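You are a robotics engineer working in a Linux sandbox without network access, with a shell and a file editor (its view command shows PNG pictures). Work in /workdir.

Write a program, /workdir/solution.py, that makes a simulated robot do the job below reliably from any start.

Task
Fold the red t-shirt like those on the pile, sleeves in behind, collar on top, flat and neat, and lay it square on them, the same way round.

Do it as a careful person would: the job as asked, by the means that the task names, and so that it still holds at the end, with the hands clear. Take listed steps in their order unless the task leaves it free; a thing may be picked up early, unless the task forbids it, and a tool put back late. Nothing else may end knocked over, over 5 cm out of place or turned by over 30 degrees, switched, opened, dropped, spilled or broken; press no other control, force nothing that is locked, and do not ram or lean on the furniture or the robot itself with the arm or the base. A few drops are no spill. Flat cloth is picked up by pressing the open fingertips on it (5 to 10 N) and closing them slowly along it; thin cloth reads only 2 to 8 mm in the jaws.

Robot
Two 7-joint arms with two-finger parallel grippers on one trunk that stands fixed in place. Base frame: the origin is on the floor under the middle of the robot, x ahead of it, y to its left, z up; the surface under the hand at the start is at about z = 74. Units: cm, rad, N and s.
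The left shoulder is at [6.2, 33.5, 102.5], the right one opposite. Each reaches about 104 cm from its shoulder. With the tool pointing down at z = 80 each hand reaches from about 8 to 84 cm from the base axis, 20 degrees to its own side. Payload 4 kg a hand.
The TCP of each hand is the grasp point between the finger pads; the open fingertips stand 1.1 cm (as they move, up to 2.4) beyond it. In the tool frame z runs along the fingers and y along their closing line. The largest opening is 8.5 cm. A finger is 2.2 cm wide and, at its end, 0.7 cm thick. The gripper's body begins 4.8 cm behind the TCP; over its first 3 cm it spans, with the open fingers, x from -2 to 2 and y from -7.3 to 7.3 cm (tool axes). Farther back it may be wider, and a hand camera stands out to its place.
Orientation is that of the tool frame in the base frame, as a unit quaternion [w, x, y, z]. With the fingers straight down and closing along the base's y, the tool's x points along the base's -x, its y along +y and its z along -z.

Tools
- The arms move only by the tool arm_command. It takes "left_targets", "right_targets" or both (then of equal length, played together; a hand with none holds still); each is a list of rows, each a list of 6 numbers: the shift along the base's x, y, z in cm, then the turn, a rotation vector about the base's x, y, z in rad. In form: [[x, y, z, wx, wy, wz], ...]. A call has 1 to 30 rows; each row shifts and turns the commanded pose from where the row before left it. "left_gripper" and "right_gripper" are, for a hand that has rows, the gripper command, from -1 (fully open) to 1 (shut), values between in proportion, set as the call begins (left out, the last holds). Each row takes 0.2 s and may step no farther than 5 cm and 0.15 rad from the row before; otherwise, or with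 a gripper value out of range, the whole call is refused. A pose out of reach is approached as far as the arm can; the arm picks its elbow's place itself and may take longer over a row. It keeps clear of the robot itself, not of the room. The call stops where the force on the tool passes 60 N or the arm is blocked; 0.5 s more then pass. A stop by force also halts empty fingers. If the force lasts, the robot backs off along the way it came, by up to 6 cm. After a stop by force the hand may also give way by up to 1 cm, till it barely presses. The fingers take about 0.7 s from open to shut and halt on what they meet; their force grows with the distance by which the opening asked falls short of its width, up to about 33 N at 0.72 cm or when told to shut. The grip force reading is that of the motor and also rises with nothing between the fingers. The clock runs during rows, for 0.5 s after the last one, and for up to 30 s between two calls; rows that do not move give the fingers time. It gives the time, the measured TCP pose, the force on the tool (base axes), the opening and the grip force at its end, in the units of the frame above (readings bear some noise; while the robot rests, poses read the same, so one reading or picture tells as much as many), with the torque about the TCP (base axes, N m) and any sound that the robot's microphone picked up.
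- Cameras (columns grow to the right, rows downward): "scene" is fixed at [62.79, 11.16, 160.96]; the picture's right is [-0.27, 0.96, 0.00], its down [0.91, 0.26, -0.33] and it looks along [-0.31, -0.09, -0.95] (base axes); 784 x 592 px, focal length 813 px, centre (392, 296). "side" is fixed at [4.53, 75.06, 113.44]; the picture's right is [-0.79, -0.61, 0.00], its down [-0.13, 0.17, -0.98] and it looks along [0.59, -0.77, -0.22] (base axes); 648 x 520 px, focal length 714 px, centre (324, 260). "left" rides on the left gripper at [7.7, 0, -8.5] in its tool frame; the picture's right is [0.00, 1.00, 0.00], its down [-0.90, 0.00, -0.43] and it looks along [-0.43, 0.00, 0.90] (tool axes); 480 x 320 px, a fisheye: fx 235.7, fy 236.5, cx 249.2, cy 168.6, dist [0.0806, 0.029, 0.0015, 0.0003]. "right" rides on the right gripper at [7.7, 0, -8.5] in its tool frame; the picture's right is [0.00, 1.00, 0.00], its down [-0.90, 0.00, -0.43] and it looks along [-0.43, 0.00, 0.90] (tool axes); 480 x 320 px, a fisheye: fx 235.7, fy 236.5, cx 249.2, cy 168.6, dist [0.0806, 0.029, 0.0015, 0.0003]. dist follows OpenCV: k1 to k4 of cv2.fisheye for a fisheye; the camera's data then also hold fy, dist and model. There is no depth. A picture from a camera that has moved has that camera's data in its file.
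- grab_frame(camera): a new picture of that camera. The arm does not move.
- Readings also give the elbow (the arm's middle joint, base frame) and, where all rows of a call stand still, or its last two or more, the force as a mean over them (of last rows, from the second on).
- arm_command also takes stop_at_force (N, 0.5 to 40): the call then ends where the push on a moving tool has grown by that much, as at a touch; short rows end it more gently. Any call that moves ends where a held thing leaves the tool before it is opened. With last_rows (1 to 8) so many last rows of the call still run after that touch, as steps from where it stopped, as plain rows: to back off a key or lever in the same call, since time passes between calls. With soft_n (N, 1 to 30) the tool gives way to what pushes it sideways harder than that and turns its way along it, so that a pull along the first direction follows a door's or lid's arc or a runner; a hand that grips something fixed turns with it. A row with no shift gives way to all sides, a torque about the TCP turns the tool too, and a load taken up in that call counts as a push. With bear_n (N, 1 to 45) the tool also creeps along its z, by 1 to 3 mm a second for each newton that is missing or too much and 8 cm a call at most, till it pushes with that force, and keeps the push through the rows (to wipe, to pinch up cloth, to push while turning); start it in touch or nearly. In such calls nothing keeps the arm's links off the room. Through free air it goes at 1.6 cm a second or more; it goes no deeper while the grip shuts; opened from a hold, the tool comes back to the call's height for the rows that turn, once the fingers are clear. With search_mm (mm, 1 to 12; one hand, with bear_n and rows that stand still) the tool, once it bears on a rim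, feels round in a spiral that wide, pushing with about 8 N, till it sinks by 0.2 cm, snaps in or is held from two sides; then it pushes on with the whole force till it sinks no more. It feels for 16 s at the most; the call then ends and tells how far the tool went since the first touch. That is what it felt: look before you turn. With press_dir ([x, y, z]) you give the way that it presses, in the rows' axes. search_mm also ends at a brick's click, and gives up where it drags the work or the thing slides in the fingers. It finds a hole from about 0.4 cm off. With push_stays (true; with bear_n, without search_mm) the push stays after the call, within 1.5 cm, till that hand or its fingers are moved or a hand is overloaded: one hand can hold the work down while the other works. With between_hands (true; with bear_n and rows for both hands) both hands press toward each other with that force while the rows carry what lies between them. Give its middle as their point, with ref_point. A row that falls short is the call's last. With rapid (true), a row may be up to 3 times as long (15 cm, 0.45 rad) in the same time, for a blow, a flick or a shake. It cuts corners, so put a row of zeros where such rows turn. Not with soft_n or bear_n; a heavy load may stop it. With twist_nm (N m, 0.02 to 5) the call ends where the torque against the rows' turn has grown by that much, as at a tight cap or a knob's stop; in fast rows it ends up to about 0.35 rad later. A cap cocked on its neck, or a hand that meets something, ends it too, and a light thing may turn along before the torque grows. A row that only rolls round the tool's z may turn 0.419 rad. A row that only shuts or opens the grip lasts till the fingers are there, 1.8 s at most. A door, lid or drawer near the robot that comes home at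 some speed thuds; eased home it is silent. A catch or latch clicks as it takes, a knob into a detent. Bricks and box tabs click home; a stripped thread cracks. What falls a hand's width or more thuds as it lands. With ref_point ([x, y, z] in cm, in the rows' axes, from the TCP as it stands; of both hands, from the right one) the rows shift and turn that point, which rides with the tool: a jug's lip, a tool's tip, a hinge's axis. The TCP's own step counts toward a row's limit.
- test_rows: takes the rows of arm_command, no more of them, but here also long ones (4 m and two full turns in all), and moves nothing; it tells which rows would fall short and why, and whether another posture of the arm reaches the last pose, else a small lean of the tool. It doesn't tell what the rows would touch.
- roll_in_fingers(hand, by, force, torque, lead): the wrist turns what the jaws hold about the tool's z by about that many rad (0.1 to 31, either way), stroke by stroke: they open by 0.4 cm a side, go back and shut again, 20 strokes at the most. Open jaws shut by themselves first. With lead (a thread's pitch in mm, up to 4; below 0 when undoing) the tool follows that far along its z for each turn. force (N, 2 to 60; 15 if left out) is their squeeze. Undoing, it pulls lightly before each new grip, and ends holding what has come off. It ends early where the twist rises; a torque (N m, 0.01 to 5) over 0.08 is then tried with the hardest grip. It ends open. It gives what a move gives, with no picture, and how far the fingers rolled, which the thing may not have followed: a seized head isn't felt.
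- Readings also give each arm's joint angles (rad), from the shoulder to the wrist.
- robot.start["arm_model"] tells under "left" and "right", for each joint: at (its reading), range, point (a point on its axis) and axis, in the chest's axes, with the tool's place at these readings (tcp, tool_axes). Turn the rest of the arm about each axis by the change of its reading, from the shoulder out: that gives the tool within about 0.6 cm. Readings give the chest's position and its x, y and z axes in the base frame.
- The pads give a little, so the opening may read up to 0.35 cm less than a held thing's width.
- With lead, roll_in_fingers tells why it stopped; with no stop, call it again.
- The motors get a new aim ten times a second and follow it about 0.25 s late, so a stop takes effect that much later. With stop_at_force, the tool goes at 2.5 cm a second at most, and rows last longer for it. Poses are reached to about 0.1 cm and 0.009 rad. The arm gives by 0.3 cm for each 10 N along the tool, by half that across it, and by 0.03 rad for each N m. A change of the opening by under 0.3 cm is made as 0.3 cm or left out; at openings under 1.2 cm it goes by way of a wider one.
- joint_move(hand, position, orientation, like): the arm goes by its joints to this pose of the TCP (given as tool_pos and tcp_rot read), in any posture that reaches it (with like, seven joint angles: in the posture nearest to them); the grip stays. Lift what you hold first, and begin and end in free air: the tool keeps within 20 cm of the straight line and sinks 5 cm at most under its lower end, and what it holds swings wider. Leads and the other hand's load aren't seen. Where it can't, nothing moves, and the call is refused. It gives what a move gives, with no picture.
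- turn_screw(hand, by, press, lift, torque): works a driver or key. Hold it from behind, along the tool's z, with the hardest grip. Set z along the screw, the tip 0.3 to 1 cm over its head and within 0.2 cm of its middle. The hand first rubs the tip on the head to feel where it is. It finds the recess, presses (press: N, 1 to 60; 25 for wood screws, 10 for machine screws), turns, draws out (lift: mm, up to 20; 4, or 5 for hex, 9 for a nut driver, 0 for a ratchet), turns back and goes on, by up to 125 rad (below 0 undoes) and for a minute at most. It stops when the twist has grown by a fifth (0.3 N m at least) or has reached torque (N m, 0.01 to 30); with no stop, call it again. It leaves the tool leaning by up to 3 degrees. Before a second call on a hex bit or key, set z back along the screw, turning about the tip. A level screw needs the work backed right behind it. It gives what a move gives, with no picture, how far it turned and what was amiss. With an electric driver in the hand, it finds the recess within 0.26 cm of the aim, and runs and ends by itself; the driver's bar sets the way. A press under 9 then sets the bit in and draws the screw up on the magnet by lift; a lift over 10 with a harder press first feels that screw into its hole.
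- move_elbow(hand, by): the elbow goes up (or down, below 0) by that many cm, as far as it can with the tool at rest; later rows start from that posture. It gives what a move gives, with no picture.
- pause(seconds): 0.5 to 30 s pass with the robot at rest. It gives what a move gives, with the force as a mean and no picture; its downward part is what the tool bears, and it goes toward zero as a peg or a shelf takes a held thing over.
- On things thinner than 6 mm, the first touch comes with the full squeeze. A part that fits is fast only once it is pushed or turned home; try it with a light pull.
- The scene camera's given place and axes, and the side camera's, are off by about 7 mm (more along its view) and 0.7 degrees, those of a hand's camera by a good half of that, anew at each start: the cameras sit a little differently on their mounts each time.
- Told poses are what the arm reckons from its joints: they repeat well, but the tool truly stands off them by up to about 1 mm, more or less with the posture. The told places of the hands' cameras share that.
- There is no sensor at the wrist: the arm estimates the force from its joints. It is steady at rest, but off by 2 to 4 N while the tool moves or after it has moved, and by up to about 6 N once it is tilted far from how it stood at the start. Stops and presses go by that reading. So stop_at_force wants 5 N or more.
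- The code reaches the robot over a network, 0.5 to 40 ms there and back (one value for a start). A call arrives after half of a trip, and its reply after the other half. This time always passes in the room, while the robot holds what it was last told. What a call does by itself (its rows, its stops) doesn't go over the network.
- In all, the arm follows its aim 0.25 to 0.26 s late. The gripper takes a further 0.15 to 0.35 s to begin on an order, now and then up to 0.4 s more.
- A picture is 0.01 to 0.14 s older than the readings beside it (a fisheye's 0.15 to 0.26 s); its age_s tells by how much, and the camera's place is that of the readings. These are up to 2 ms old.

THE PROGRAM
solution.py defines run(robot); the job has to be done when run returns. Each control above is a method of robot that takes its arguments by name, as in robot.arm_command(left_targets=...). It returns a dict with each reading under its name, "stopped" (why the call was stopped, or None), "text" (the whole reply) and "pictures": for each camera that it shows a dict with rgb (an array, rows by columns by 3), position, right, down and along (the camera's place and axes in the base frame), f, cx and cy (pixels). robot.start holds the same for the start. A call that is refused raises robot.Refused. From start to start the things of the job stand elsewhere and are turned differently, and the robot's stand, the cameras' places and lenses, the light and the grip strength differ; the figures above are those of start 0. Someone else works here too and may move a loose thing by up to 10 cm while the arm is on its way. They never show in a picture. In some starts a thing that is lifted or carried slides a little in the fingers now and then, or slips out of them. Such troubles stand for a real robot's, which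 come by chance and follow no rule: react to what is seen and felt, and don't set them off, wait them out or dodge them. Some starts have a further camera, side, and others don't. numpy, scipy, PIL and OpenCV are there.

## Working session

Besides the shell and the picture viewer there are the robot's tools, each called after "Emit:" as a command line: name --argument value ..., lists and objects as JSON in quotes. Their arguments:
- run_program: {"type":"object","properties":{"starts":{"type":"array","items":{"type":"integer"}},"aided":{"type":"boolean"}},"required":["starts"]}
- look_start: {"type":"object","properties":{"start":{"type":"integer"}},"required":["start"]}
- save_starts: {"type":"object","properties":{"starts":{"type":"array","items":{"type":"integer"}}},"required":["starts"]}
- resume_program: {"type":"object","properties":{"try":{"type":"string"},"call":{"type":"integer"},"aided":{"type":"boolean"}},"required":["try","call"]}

Start 0 reads:
time: 0.0
left_tool_pos: [55.99, 40.45, 99.5]
left_tcp_rot: [0.0, 0.001, 1.0, 0.001]
left_force: [0.0, 0.0, 0.0]
left_moment: [0.0, 0.0, 0.0]
left_gripper_width: 8.53
left_gripper_force: 0.1
left_joint angles: [0.29, 0.572, 0.756, 1.372, -0.389, 1.347, -2.669]
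left_elbow: [28.38, 27.1, 137.6]
right_tool_pos: [37.54, -2.91, 101.75]
right_tcp_rot: [0.0, 0.0, 1.0, 0.0]
right_force: [0.0, 0.0, 0.0]
right_moment: [0.0, 0.0, 0.0]
right_gripper_width: 8.53
right_gripper_force: 0.0
right_joint angles: [0.707, 0.333, -0.073, 1.548, 0.026, 1.26, 2.358]
right_elbow: [16.8, -24.49, 142.3]
chest position: [-0.0, -0.0, 102.49]
chest axes: [[1.0, 0.0004, 0.0], [-0.0004, 1.0, 0.0], [0.0, 0.0, 1.0]]
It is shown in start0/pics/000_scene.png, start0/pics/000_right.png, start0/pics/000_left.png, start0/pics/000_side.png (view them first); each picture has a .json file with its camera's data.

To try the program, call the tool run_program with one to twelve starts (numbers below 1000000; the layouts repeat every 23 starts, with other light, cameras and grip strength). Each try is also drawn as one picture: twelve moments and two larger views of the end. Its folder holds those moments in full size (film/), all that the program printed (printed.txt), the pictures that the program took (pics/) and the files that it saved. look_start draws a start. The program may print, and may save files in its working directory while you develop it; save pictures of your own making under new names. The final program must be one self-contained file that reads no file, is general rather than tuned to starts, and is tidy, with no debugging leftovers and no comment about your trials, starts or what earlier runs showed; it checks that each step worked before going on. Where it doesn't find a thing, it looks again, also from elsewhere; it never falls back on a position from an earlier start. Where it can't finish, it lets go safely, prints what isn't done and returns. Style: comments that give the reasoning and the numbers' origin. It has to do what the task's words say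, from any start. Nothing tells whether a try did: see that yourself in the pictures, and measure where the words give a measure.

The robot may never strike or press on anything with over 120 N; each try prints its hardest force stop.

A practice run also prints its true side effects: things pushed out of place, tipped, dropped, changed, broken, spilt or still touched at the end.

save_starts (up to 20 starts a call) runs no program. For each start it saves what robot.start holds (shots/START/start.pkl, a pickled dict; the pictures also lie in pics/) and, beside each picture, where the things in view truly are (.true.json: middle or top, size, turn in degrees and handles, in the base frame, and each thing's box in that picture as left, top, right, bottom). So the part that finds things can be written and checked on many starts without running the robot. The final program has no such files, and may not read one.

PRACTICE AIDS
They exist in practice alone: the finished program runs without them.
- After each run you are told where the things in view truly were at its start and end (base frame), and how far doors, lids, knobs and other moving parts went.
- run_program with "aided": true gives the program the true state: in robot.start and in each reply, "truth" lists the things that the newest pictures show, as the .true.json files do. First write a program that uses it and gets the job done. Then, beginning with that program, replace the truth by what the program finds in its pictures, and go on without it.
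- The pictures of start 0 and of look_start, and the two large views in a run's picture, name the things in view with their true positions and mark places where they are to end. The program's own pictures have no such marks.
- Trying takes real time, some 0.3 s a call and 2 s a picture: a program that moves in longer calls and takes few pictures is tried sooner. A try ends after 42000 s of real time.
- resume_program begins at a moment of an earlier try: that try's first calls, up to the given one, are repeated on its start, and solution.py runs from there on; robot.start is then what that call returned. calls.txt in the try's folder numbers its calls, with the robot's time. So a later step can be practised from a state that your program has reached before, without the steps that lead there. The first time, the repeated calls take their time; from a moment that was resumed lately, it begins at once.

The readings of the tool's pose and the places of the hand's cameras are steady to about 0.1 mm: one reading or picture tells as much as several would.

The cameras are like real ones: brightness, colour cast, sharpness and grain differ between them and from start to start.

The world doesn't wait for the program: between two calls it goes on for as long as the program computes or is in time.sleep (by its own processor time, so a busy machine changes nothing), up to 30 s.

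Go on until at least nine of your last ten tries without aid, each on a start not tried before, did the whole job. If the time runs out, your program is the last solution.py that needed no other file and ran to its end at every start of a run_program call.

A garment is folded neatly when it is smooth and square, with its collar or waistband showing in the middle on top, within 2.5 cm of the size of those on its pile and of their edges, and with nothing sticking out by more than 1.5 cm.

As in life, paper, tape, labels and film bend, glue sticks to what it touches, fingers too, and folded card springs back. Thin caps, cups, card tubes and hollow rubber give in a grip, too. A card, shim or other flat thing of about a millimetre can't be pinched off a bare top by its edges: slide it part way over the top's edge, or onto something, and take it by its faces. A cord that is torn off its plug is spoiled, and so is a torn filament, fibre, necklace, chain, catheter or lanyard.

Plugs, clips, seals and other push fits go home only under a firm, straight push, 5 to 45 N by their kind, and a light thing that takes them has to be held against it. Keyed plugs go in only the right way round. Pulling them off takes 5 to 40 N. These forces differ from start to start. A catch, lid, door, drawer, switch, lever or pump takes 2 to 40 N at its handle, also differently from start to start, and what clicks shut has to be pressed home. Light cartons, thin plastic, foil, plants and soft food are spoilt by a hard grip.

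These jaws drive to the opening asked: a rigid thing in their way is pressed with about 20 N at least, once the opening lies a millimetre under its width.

```bash
cd /workdir; ls -laR . | head -50; cat start0/pics/*.json; nproc; python3 -c "import cv2, scipy, numpy; print(cv2.__version__, scipy.__version__, numpy.__version__)"; pip list 2>/dev/null | head -50
```

```text
.:
total 16
drwxr-xr-x  4 agent agent 4096 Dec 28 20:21 .
drwxr-xr-x 22 root  root  4096 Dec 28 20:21 ..
drwxr-xr-x  2 agent agent 4096 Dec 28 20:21 pics
drwxr-xr-x  3 agent agent 4096 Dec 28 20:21 start0

./pics:
total 8
drwxr-xr-x 2 agent agent 4096 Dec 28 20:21 .
drwxr-xr-x 4 agent agent 4096 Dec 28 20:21 ..

./start0:
total 12
drwxr-xr-x 3 agent agent 4096 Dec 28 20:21 .
drwxr-xr-x 4 agent agent 4096 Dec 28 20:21 ..
drwxr-xr-x 2 agent agent 4096 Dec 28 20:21 pics

./start0/pics:
total 1508
drwxr-xr-x 2 agent agent   4096 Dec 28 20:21 .
drwxr-xr-x 3 agent agent   4096 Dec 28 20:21 ..
-rw-r--r-- 1 agent agent    266 Jan  1  1970 000_left.json
-rw-r--r-- 1 agent agent 230881 Jan  1  1970 000_left.png
-rw-r--r-- 1 agent agent    267 Jan  1  1970 000_right.json
-rw-r--r-- 1 agent agent 170009 Jan  1  1970 000_right.png
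-rw-r--r-- 1 agent agent    194 Jan  1  1970 000_scene.json
-rw-r--r-- 1 agent agent 648042 Jan  1  1970 000_scene.png
-rw-r--r-- 1 agent agent    195 Jan  1  1970 000_side.json
-rw-r--r-- 1 agent agent 460510 Jan  1  1970 000_side.png
{"position": [48.2, 40.42, 107.81], "right": [0.0015, 1.0, 0.0026], "down": [0.9016, -0.0025, 0.4326], "along": [0.4326, 0.0017, -0.9016], "f": 235.7, "cx": 249.2, "cy": 168.6, "fy": 236.5, "dist": [0.0806, 0.029, 0.0015, 0.0003], "model": "fisheye", "age_s": 0.186}{"position": [29.97, -2.94, 110.24], "right": [-0.0005, 1.0, 0.0007], "down": [0.9017, 0.0001, 0.4322], "along": [0.4322, 0.0009, -0.9018], "f": 235.7, "cx": 249.2, "cy": 168.6, "fy": 236.5, "dist": [0.0806, 0.029, 0.0015, 0.0003], "model": "fisheye", "age_s": 0.222}{"position": [62.79, 11.16, 160.96], "right": [-0.2727, 0.9621, 0.0], "down": [0.9094, 0.2578, -0.3264], "along": [-0.3141, -0.089, -0.9452], "f": 813.3, "cx": 392.0, "cy": 296.0, "age_s": 0.04}{"position": [4.53, 75.06, 113.44], "right": [-0.7925, -0.6098, 0.0], "down": [-0.1344, 0.1746, -0.9754], "along": [0.5949, -0.773, -0.2203], "f": 714.3, "cx": 324.0, "cy": 260.0, "age_s": 0.041}2
4.12.0 1.16.1 2.3.5
```

View /workdir/start0/pics/000_scene.png

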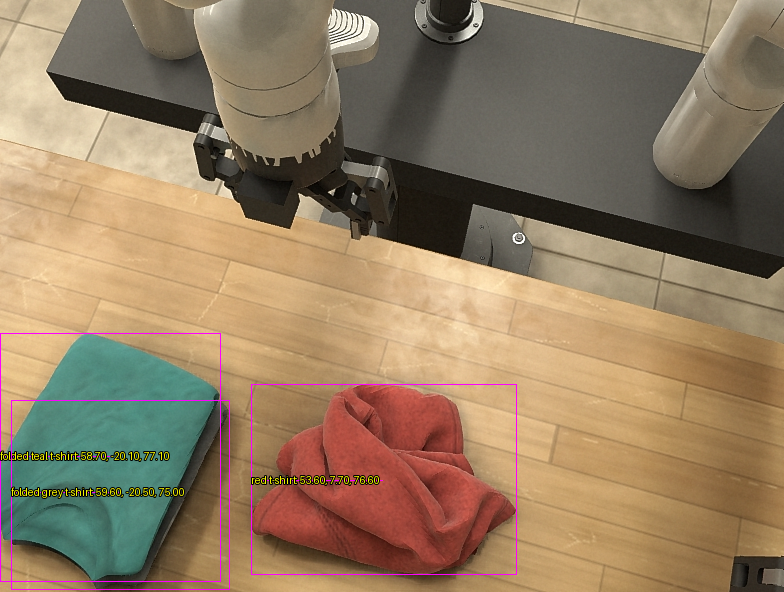

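View /workdir/start0/pics/000_side.png

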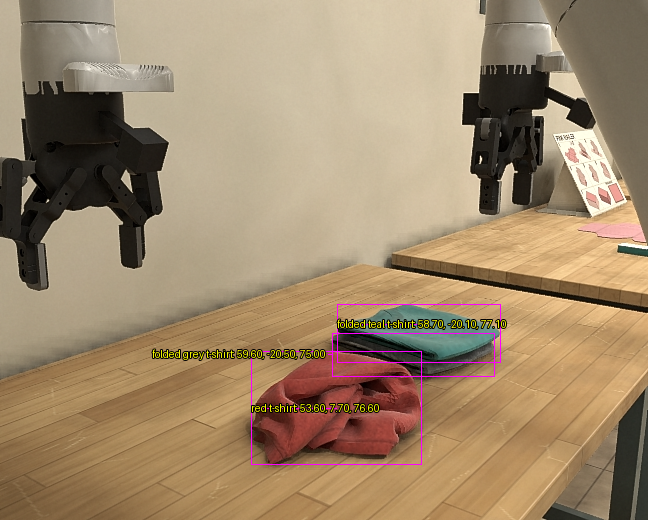

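View /workdir/start0/pics/000_left.png

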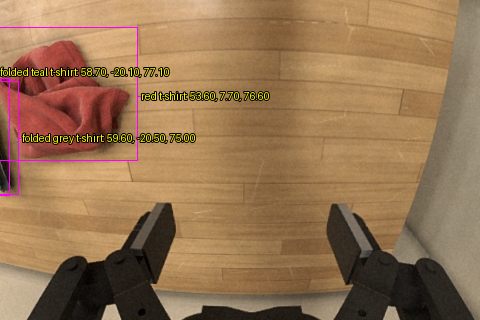

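View /workdir/start0/pics/000_right.png

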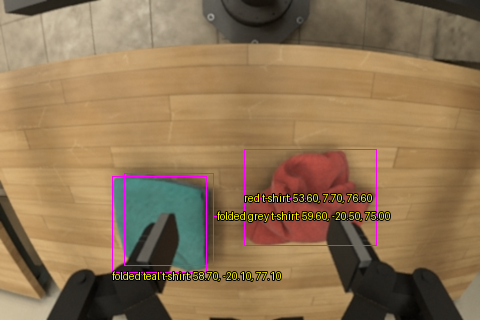

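Emit:
save_starts --starts '[0,1,2,3,4,5,6,7,8,9,10,11]'

```text
shots/0: start.pkl, pics/000_scene.true.json, pics/000_right.true.json, pics/000_left.true.json, pics/000_side.true.json
shots/1: start.pkl, pics/000_scene.true.json, pics/000_right.true.json, pics/000_left.true.json, pics/000_side.true.json
shots/2: start.pkl, pics/000_scene.true.json, pics/000_right.true.json, pics/000_left.true.json, pics/000_side.true.json
shots/3: start.pkl, pics/000_scene.true.json, pics/000_right.true.json, pics/000_left.true.json, pics/000_side.true.json
shots/4: start.pkl, pics/000_scene.true.json, pics/000_right.true.json, pics/000_left.true.json, pics/000_side.true.json
shots/5: start.pkl, pics/000_scene.true.json, pics/000_right.true.json, pics/000_left.true.json, pics/000_side.true.json
shots/6: start.pkl, pics/000_scene.true.json, pics/000_right.true.json, pics/000_left.true.json, pics/000_side.true.json
shots/7: start.pkl, pics/000_scene.true.json, pics/000_right.true.json, pics/000_left.true.json, pics/000_side.true.json
shots/8: start.pkl, pics/000_scene.true.json, pics/000_right.true.json, pics/000_left.true.json, pics/000_side.true.json
shots/9: start.pkl, pics/000_scene.true.json, pics/000_right.true.json, pics/000_left.true.json, pics/000_side.true.json
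shots/10: start.pkl, pics/000_scene.true.json, pics/000_right.true.json, pics/000_left.true.json, pics/000_side.true.json
shots/11: start.pkl, pics/000_scene.true.json, pics/000_right.true.json, pics/000_left.true.json, pics/000_side.true.json
```

Emit:
save_starts --starts '[12,13,14,15,16,17,18,19,20,21,22]'

```text
shots/12: start.pkl, pics/000_scene.true.json, pics/000_right.true.json, pics/000_left.true.json, pics/000_side.true.json
shots/13: start.pkl, pics/000_scene.true.json, pics/000_right.true.json, pics/000_left.true.json, pics/000_side.true.json
shots/14: start.pkl, pics/000_scene.true.json, pics/000_right.true.json, pics/000_left.true.json, pics/000_side.true.json
shots/15: start.pkl, pics/000_scene.true.json, pics/000_right.true.json, pics/000_left.true.json, pics/000_side.true.json
shots/16: start.pkl, pics/000_scene.true.json, pics/000_right.true.json, pics/000_left.true.json, pics/000_side.true.json
shots/17: start.pkl, pics/000_scene.true.json, pics/000_right.true.json, pics/000_left.true.json, pics/000_side.true.json
shots/18: start.pkl, pics/000_scene.true.json, pics/000_right.true.json, pics/000_left.true.json, pics/000_side.true.json
shots/19: start.pkl, pics/000_scene.true.json, pics/000_right.true.json, pics/000_left.true.json, pics/000_side.true.json
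shots/20: start.pkl, pics/000_scene.true.json, pics/000_right.true.json, pics/000_left.true.json, pics/000_side.true.json
shots/21: start.pkl, pics/000_scene.true.json, pics/000_right.true.json, pics/000_left.true.json, pics/000_side.true.json
shots/22: start.pkl, pics/000_scene.true.json, pics/000_right.true.json, pics/000_left.true.json, pics/000_side.true.json
```

View /workdir/w/m_scene0.png

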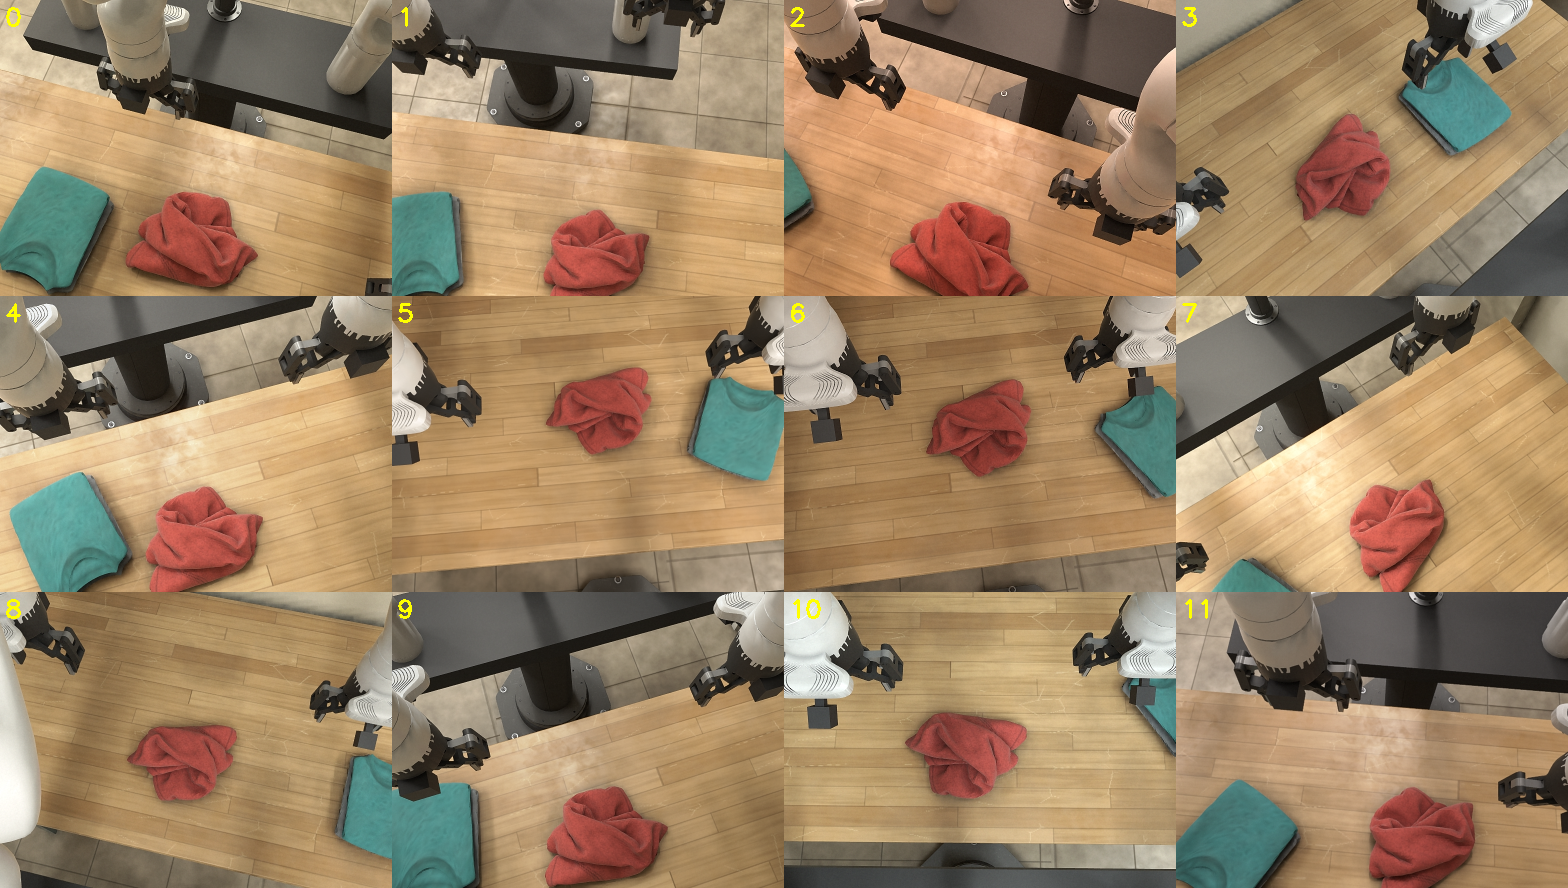

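View /workdir/w/m_scene1.png

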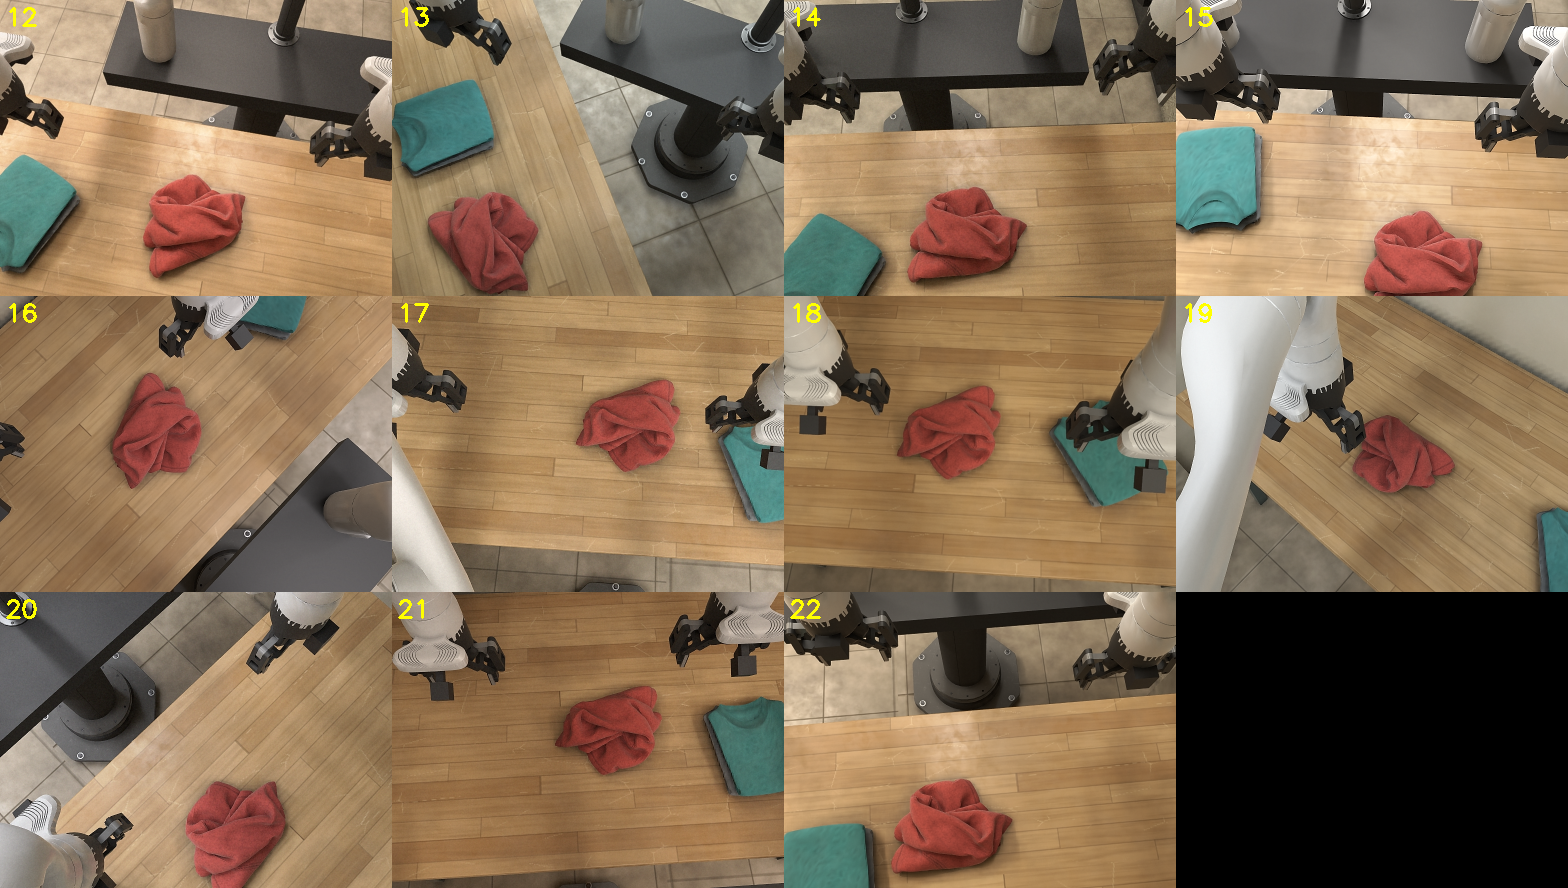

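```bash
cd /workdir; cat > solution.py <<'E'
import time, numpy as np, cv2, pickle
from scipy.spatial.transform import Rotation as Rot

def run(robot):
    t0=time.time()
    last=[robot.start]
    print(robot.start.get('truth'))
    def go(hand, p, grip=None, step=4.0, **kw):
        cur=np.array(last[0][hand+'_tool_pos']); d=np.array(p)-cur
        n=max(1,int(np.ceil(np.linalg.norm(d)/step)))
        a={hand+'_targets':[list(d/n)+[0,0,0]]*n}
        if grip is not None: a[hand+'_gripper']=grip
        r=robot.arm_command(**a,**kw); last[0]=r
        print('---',time.time()-t0, list(r.get('pictures',{})), r['stopped']); print(r['text'])
        return r
    def pic(c):
        r=robot.grab_frame(camera=c); print('pic',time.time()-t0,list(r), r.get('truth'))
    go('right',[53,6,90])
    pic('right')
    go('right',[53,6,76.5])
    go('right',[53,6,76.5],grip=1)
    pic('scene')
    go('right',[53,6,105])
    pic('scene');pic('side')
    go('right',[53,6,130])
    pic('scene');pic('side');pic('left');pic('right')
E
```

```text
(no output)
```

Emit:
run_program --starts '[0]' --aided true

```text
start 0: the program ran to its end; ended at 10 s after 13 calls; force stops 0; side effects: wash tee is still touched; picture: runs/003_start0/film.png
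truly, at the start (base frame, cm): red t-shirt middle [53.6, 7.7, 76.6], its own corners (two of the hem, then the upper outer ends) [[55.2, 6.7, 74.1], [53.0, 13.0, 74.1], [51.5, 17.0, 74.5], [58.7, -0.7, 74.1]], the middle of its top edge [55.7, 19.0, 74.1], 24% lying open; folded teal t-shirt middle [58.7, -20.1, 77.1], turned -97.0 degrees; folded grey t-shirt middle [59.6, -20.5, 75.0], turned -100.0 degrees
truly, at the end (base frame, cm): red t-shirt middle [53.4, 5.8, 108.4], its own corners (two of the hem, then the upper outer ends) [[55.2, 5.4, 109.1], [54.3, 5.0, 100.8], [51.0, 7.6, 101.3], [57.3, 3.3, 103.6]], the middle of its top edge [55.7, 11.7, 99.3], 12% lying open; folded teal t-shirt middle [58.7, -20.1, 77.1], turned -97.0 degrees
les: [0.681, 0.899, -0.061, 0.178, 0.054, 2.063, 2.449]
right_elbow: [31.9, -12.71, 128.7]
right hand out of reach, approached as far as the arm can: row 3 (row 3: joint 6 at its end (1 is at the shoulder); short by 2.3 cm and 0.0 rad)
right joints allow a turn about the tool's z of: [5.585, -0.524]
chest position: [-0.0, -0.0, 102.49]
chest axes: [[1.0, 0.0, 0.0], [0.0, 1.0, 0.0], [0.0, 0.0, 1.0]]
pic 265.1544120311737 ['stopped', 'text', 'taken', 'truth', 'pictures'] [{'name': 'red t-shirt', 'centre': [53.4, 5.8, 108.4], 'corners': [[44.8, 3.3, 109.7], [59.1, 0.0, 103.8], [61.9, 8.3, 110.0], [45.3, 8.4, 103.2]], 'top_z': 115.7, 'own_corners': [[55.2, 5.4, 109.2], [54.3, 4.8, 100.9], [51.1, 7.4, 101.3], [57.3, 3.3, 103.6]], 'lies_open': 0.12, 'neck': [55.9, 11.5, 99.3]}, {'name': 'folded teal t-shirt', 'centre': [58.7, -20.1, 77.1], 'size': [18.9, 22.9, 2.1], 'yaw': -97.0, 'tilt': 0, 'foot_top_z': [76.1, 78.2]}]
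pic 267.617000579834 ['stopped', 'text', 'taken', 'truth', 'pictures'] [{'name': 'red t-shirt', 'centre': [53.4, 5.8, 108.4], 'corners': [[45.8, 2.0, 110.1], [59.1, 0.1, 103.7], [61.9, 8.3, 110.0], [45.3, 8.4, 103.2]], 'top_z': 115.7, 'own_corners': [[55.2, 5.4, 109.1], [54.3, 4.9, 100.8], [51.1, 7.5, 101.3], [57.3, 3.3, 103.6]], 'lies_open': 0.12, 'neck': [55.9, 11.6, 99.3]}, {'name': 'folded teal t-shirt', 'centre': [58.7, -20.1, 77.1], 'size': [18.9, 22.9, 2.1], 'yaw': -97.0, 'tilt': 0, 'foot_top_z': [76.1, 78.2]}]
pic 269.9282693862915 ['stopped', 'text', 'taken', 'truth', 'pictures'] [{'name': 'red t-shirt', 'centre': [53.4, 5.8, 108.4], 'corners': [[45.8, 2.0, 110.1], [59.1, 0.1, 103.7], [61.9, 8.3, 110.0], [45.3, 8.4, 103.3]], 'top_z': 115.7, 'own_corners': [[55.2, 5.4, 109.1], [54.3, 5.0, 100.8], [51.1, 7.5, 101.3], [57.3, 3.3, 103.6]], 'lies_open': 0.12, 'neck': [55.8, 11.6, 99.3]}, {'name': 'folded teal t-shirt', 'centre': [58.7, -20.1, 77.1], 'size': [18.9, 22.9, 2.1], 'yaw': -97.0, 'tilt': 0, 'foot_top_z': [76.1, 78.2]}]
pic 271.840473651886 ['stopped', 'text', 'taken', 'truth', 'pictures'] [{'name': 'red t-shirt', 'centre': [53.4, 5.8, 108.4], 'corners': [[45.8, 2.0, 110.1], [59.1, 0.1, 103.7], [61.9, 8.3, 110.0], [45.3, 8.4, 103.3]], 'top_z': 115.7, 'own_corners': [[55.2, 5.4, 109.1], [54.3, 5.0, 100.8], [51.0, 7.6, 101.3], [57.3, 3.3, 103.6]], 'lies_open': 0.12, 'neck': [55.7, 11.7, 99.3]}, {'name': 'folded teal t-shirt', 'centre': [58.7, -20.1, 77.1], 'size': [18.9, 22.9, 2.1], 'yaw': -97.0, 'tilt': 0, 'foot_top_z': [76.1, 78.2]}]
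```

```bash
cd /workdir; ls -R runs/003_start0; cat runs/003_start0/calls.txt; cut -c1-260 runs/003_start0/printed.txt | grep -v -E "^left|chest"
```

```text
runs/003_start0:
calls.txt
film
film.png
pics
printed.txt
solution.py

runs/003_start0/film:
00_0s.png
01_0s.png
02_5s.png
03_5s.png
04_5s.png
05_5s.png
06_8s.png
07_8s.png
08_10s.png
09_10s.png
10_10s.png
11_10s.png

runs/003_start0/pics:
000_left.json
000_left.png
000_right.json
000_right.png
000_scene.json
000_scene.png
000_side.json
000_side.png
002_right.json
002_right.png
006_scene.json
006_scene.png
008_scene.json
008_scene.png
009_side.json
009_side.png
011_scene.json
011_scene.png
012_side.json
012_side.png
013_left.json
013_left.png
014_right.json
014_right.png
1 2.5 s arm_command
2 2.5 s grab_frame
3 3.9 s arm_command
4 5.1 s arm_command
5 5.1 s grab_frame
6 8.2 s arm_command
7 8.2 s grab_frame
8 8.3 s grab_frame
9 9.6 s arm_command
10 9.7 s grab_frame
11 9.7 s grab_frame
12 9.7 s grab_frame
13 9.7 s grab_frame
[{'name': 'red t-shirt', 'centre': [53.6, 7.7, 76.6], 'corners': [[43.3, 13.3, 74.5], [46.0, 1.2, 77.1], [61.6, -3.1, 74.7], [59.0, 17.8, 74.8]], 'top_z': 81.3, 'own_corners': [[55.2, 6.7, 74.1], [53.0, 13.0, 74.1], [51.5, 17.0, 74.5], [58.7, -0.7, 74.1]], 'li
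--- 5.253921985626221 [] None
time: 2.5
right_tool_pos: [53.04, 6.0, 90.06]
right_tcp_rot: [0.0, 0.0, 1.0, 0.0]
right_force: [0.7, 0.0, -0.4]
right_moment: [-0.07, -0.07, 0.02]
right_gripper_width: 8.53
right_gripper_force: 0.1
right_joint angles: [0.672, 0.836, -0.04, 1.047, 0.031, 1.257, 2.433]
right_elbow: [30.81, -14.01, 130.69]
right joints allow a turn about the tool's z of: [6.109, -0.873]
pic 6.750306129455566 ['stopped', 'text', 'taken', 'truth', 'pictures'] [{'name': 'red t-shirt', 'centre': [53.6, 7.7, 76.6], 'corners': [[43.3, 13.3, 74.5], [46.0, 1.2, 77.1], [61.6, -3.1, 74.7], [59.0, 17.8, 74.8]], 'top_z': 81.3, 'own_corners': [[55.2, 6.7,
--- 24.940436840057373 [] None
time: 3.9
right_tool_pos: [52.97, 6.06, 76.71]
right_tcp_rot: [0.001, 0.0, 1.0, 0.002]
right_force: [0.2, -0.4, 5.6]
right_moment: [0.34, 0.17, 0.03]
right_gripper_width: 8.55
right_gripper_force: 1.1
right_joint angles: [0.66, 0.991, -0.063, 1.189, 0.061, 0.96, 2.414]
right_elbow: [34.11, -11.9, 125.49]
right joints allow a turn about the tool's z of: [6.109, -1.047]
--- 64.36715960502625 [] None
time: 5.1
right_tool_pos: [53.22, 6.6, 77.44]
right_tcp_rot: [0.005, -0.002, 1.0, 0.013]
right_force: [-0.3, 4.4, 18.6]
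right_moment: [0.36, 0.04, 0.06]
right_gripper_width: 4.89
right_gripper_force: 9.2
right_joint angles: [0.665, 0.979, -0.049, 1.189, 0.033, 0.949, 2.435]
right_elbow: [33.8, -11.9, 125.99]
right joints allow a turn about the tool's z of: [6.109, -1.047]
pic 66.75327467918396 ['stopped', 'text', 'taken', 'truth', 'pictures'] [{'name': 'red t-shirt', 'centre': [53.8, 7.6, 75.8], 'corners': [[44.6, 3.3, 76.2], [60.8, -3.2, 74.8], [61.0, 14.0, 75.3], [51.0, 20.7, 74.5]], 'top_z': 80.1, 'own_corners': [[55.8, 6.1,
--- 198.63108658790588 [] None
time: 8.2
right_tool_pos: [52.83, 5.32, 103.83]
right_tcp_rot: [0.0, 0.0, 1.0, 0.001]
right_force: [-0.7, -0.8, 1.8]
right_moment: [0.13, -0.08, 0.03]
right_gripper_width: 1.85
right_gripper_force: 30.7
right_joint angles: [0.66, 0.764, -0.068, 0.747, 0.047, 1.63, 2.436]
right_elbow: [29.32, -15.59, 132.89]
right joints allow a turn about the tool's z of: [5.934, -0.698]
pic 200.39905548095703 ['stopped', 'text', 'taken', 'truth', 'pictures'] [{'name': 'red t-shirt', 'centre': [53.4, 5.6, 99.6], 'corners': [[45.8, 1.8, 101.2], [59.1, -0.2, 94.9], [61.9, 8.1, 101.1], [45.3, 8.2, 93.3]], 'top_z': 106.8, 'own_corners': [[55.2, 5.
pic 203.1802842617035 ['stopped', 'text', 'taken', 'truth', 'pictures'] [{'name': 'red t-shirt', 'centre': [53.4, 5.6, 99.6], 'corners': [[45.8, 1.8, 101.2], [59.1, -0.2, 94.9], [61.9, 8.1, 101.1], [45.3, 8.2, 94.4]], 'top_z': 106.8, 'own_corners': [[55.2, 5.2
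--- 263.2600681781769 [] None
time: 9.6
right_tool_pos: [52.77, 5.53, 112.71]
right_tcp_rot: [0.0, 0.0, 1.0, 0.001]
right_force: [0.2, -0.4, -0.7]
right_moment: [0.18, 0.09, -0.02]
right_gripper_width: 1.85
right_gripper_force: 31.0
right_joint angles: [0.681, 0.899, -0.061, 0.178, 0.054, 2.063, 2.449]
right_elbow: [31.9, -12.71, 128.7]
right hand out of reach, approached as far as the arm can: row 3 (row 3: joint 6 at its end (1 is at the shoulder); short by 2.3 cm and 0.0 rad)
right joints allow a turn about the tool's z of: [5.585, -0.524]
pic 265.1544120311737 ['stopped', 'text', 'taken', 'truth', 'pictures'] [{'name': 'red t-shirt', 'centre': [53.4, 5.8, 108.4], 'corners': [[44.8, 3.3, 109.7], [59.1, 0.0, 103.8], [61.9, 8.3, 110.0], [45.3, 8.4, 103.2]], 'top_z': 115.7, 'own_corners': [[55.2, 5
pic 267.617000579834 ['stopped', 'text', 'taken', 'truth', 'pictures'] [{'name': 'red t-shirt', 'centre': [53.4, 5.8, 108.4], 'corners': [[45.8, 2.0, 110.1], [59.1, 0.1, 103.7], [61.9, 8.3, 110.0], [45.3, 8.4, 103.2]], 'top_z': 115.7, 'own_corners': [[55.2, 5.
pic 269.9282693862915 ['stopped', 'text', 'taken', 'truth', 'pictures'] [{'name': 'red t-shirt', 'centre': [53.4, 5.8, 108.4], 'corners': [[45.8, 2.0, 110.1], [59.1, 0.1, 103.7], [61.9, 8.3, 110.0], [45.3, 8.4, 103.3]], 'top_z': 115.7, 'own_corners': [[55.2, 5
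pic 271.840473651886 ['stopped', 'text', 'taken', 'truth', 'pictures'] [{'name': 'red t-shirt', 'centre': [53.4, 5.8, 108.4], 'corners': [[45.8, 2.0, 110.1], [59.1, 0.1, 103.7], [61.9, 8.3, 110.0], [45.3, 8.4, 103.3]], 'top_z': 115.7, 'own_corners': [[55.2, 5.
```

View /workdir/runs/003_start0/film.png

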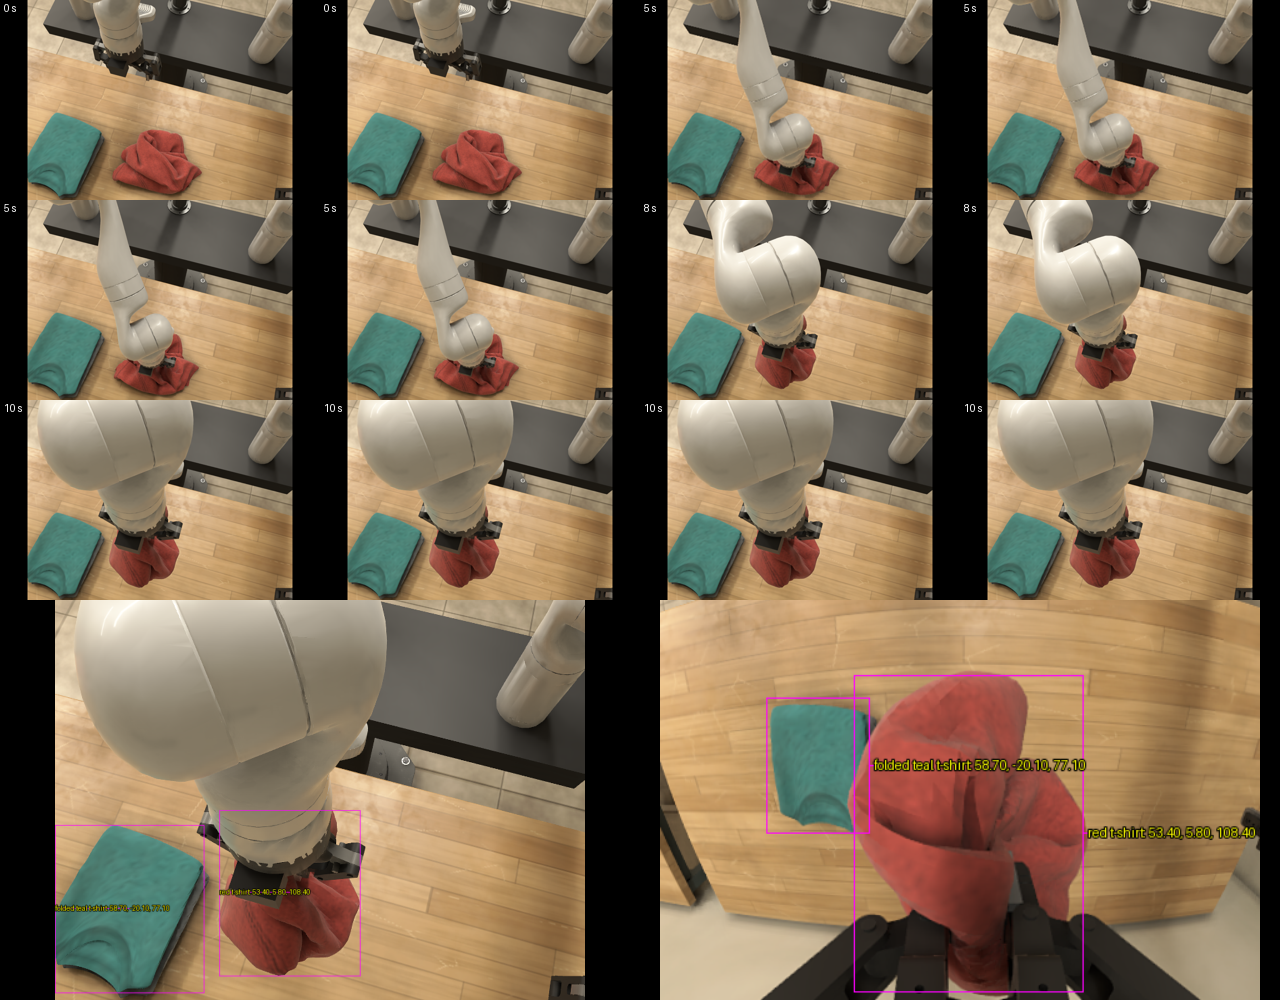

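```bash
cd /workdir; cat > w/cam.py <<'E'
import numpy as np, cv2, json, pickle
def load(path):
    c=json.load(open(path[:-4]+'.json')); c={k:(np.array(v) if isinstance(v,list) else v) for k,v in c.items()}
    c['rgb']=cv2.imread(path)[:,:,::-1].copy(); return c
def project(c,P):
    d=np.asarray(P,float)-c['position']
    x,y,z=d@c['right'],d@c['down'],d@c['along']
    if c.get('model')=='fisheye':
        r=np.hypot(x,y)+1e-9; th=np.arctan2(r,z); k=c['dist']; t2=th*th
        td=th*(1+t2*(k[0]+t2*(k[1]+t2*(k[2]+t2*k[3]))))
        return np.stack([c['f']*td*x/r+c['cx'],c['fy']*td*y/r+c['cy']],-1)
    z=np.maximum(z,1e-3)
    return np.stack([c['f']*x/z+c['cx'],c['f']*y/z+c['cy']],-1)
def ortho(c,x0=0,x1=120,y0=-100,y1=100,res=0.5,z=74):
    # picture up = +x, picture left = +y
    xs=np.arange(x1,x0,-res); ys=np.arange(y1,y0,-res)
    X,Y=np.meshgrid(xs,ys,indexing='ij')
    uv=project(c,np.stack([X,Y,np.full_like(X,z)],-1)).astype(np.float32)
    im=cv2.remap(c['rgb'],uv[...,0],uv[...,1],cv2.INTER_CUBIC)
    h,w=c['rgb'].shape[:2]
    ok=(uv[...,0]>=0)&(uv[...,0]<w-1)&(uv[...,1]>=0)&(uv[...,1]<h-1)
    return im,ok
E
cat > w/o1.py <<'E'
from cam import *
ims=[]
for s in range(23):
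    d=pickle.load(open(f'shots/{s}/start.pkl','rb'))
    st=[];oks=[]
    out=np.zeros((240,400,3),np.uint8)
    for c in ['side','left','right','scene']:
        im,ok=ortho(d['pictures'][c])
        ok&=(im.max(-1)>70)|(c=='side')
        out[ok]=im[ok]
    out=out[:,:,::-1].copy()
    for y in (33,-33): cv2.circle(out,(int((100-y)*2),int((120-6)*2)),144,(255,255,0),1)
    cv2.putText(out,str(s),(5,25),0,0.8,(0,255,255),2)
    ims.append(out)
ims.append(0*ims[0])
cv2.imwrite('w/o1.png',np.vstack([np.hstack(ims[i*4:i*4+4]) for i in range(6)]))
E
PYTHONPATH=w python3 w/o1.py
```

```text
Traceback (most recent call last):
  File "/workdir/w/o1.py", line 1, in <module>
    from cam import *
  File "/workdir/w/cam.py", line 1, in <module>
    import numpy as np, cv2, json, pickle
ModuleNotFoundError: No module named 'cv2'
```

View /workdir/w/o1.png

```text
The path /workdir/w/o1.png does not exist. Please provide a valid path.
```

```bash
cd /workdir; echo $PYTHONPATH; python3 w/o1.py
```

```text
(no output)
```

View /workdir/w/o1.png

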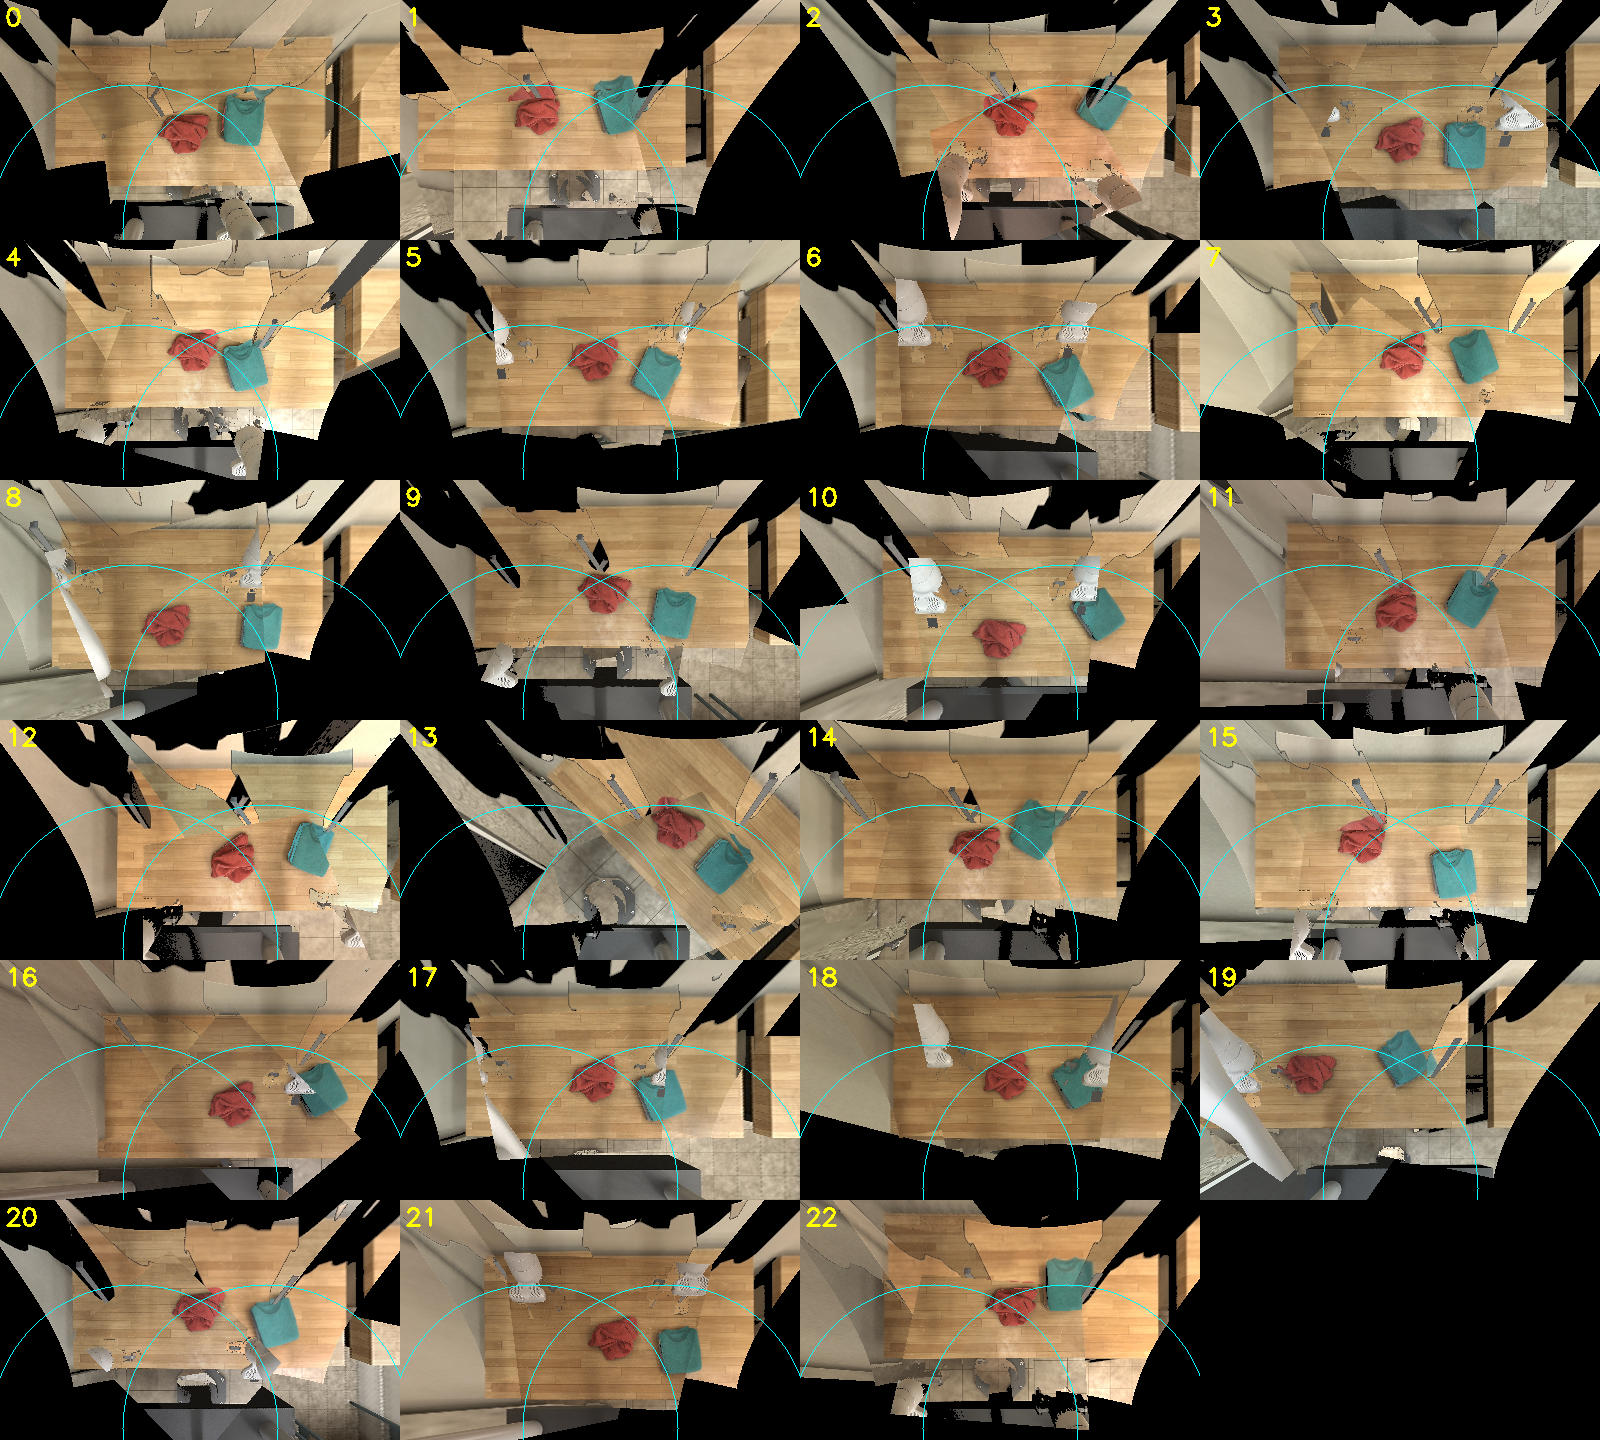

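```bash
cd /workdir; cat > w/z1.py <<'E'
from cam import *
ims=[]
for s in (0,5,15,21):
    d=pickle.load(open(f'shots/{s}/start.pkl','rb'))
    th=json.load(open(f'shots/{s}/pics/000_scene.true.json'))['things']
    t=th[0] if s in (0,5) else th[1]
    c=d['pictures']['scene']; cx,cy,_=t['centre']; res=0.045;R=17
    im,ok=ortho(c,cx-R,cx+R,cy-R,cy+R,res,z=t['centre'][2] if s in(0,5) else 78.2)
    im=im[:,:,::-1].copy()
    if 'own_corners' in t:
        for n,p in zip(['h1','h2','s1','s2','n'],t['own_corners']+[t['neck']]):
            q=(int((cy+R-p[1])/res),int((cx+R-p[0])/res)); cv2.circle(im,q,4,(0,255,255),-1); cv2.putText(im,n,q,0,0.7,(0,255,255),2)
    ims.append(im[:750,:750])
cv2.imwrite('w/z1.png',np.vstack([np.hstack(ims[:2]),np.hstack(ims[2:])]))
E
python3 w/z1.py
```

```text
(no output)
```

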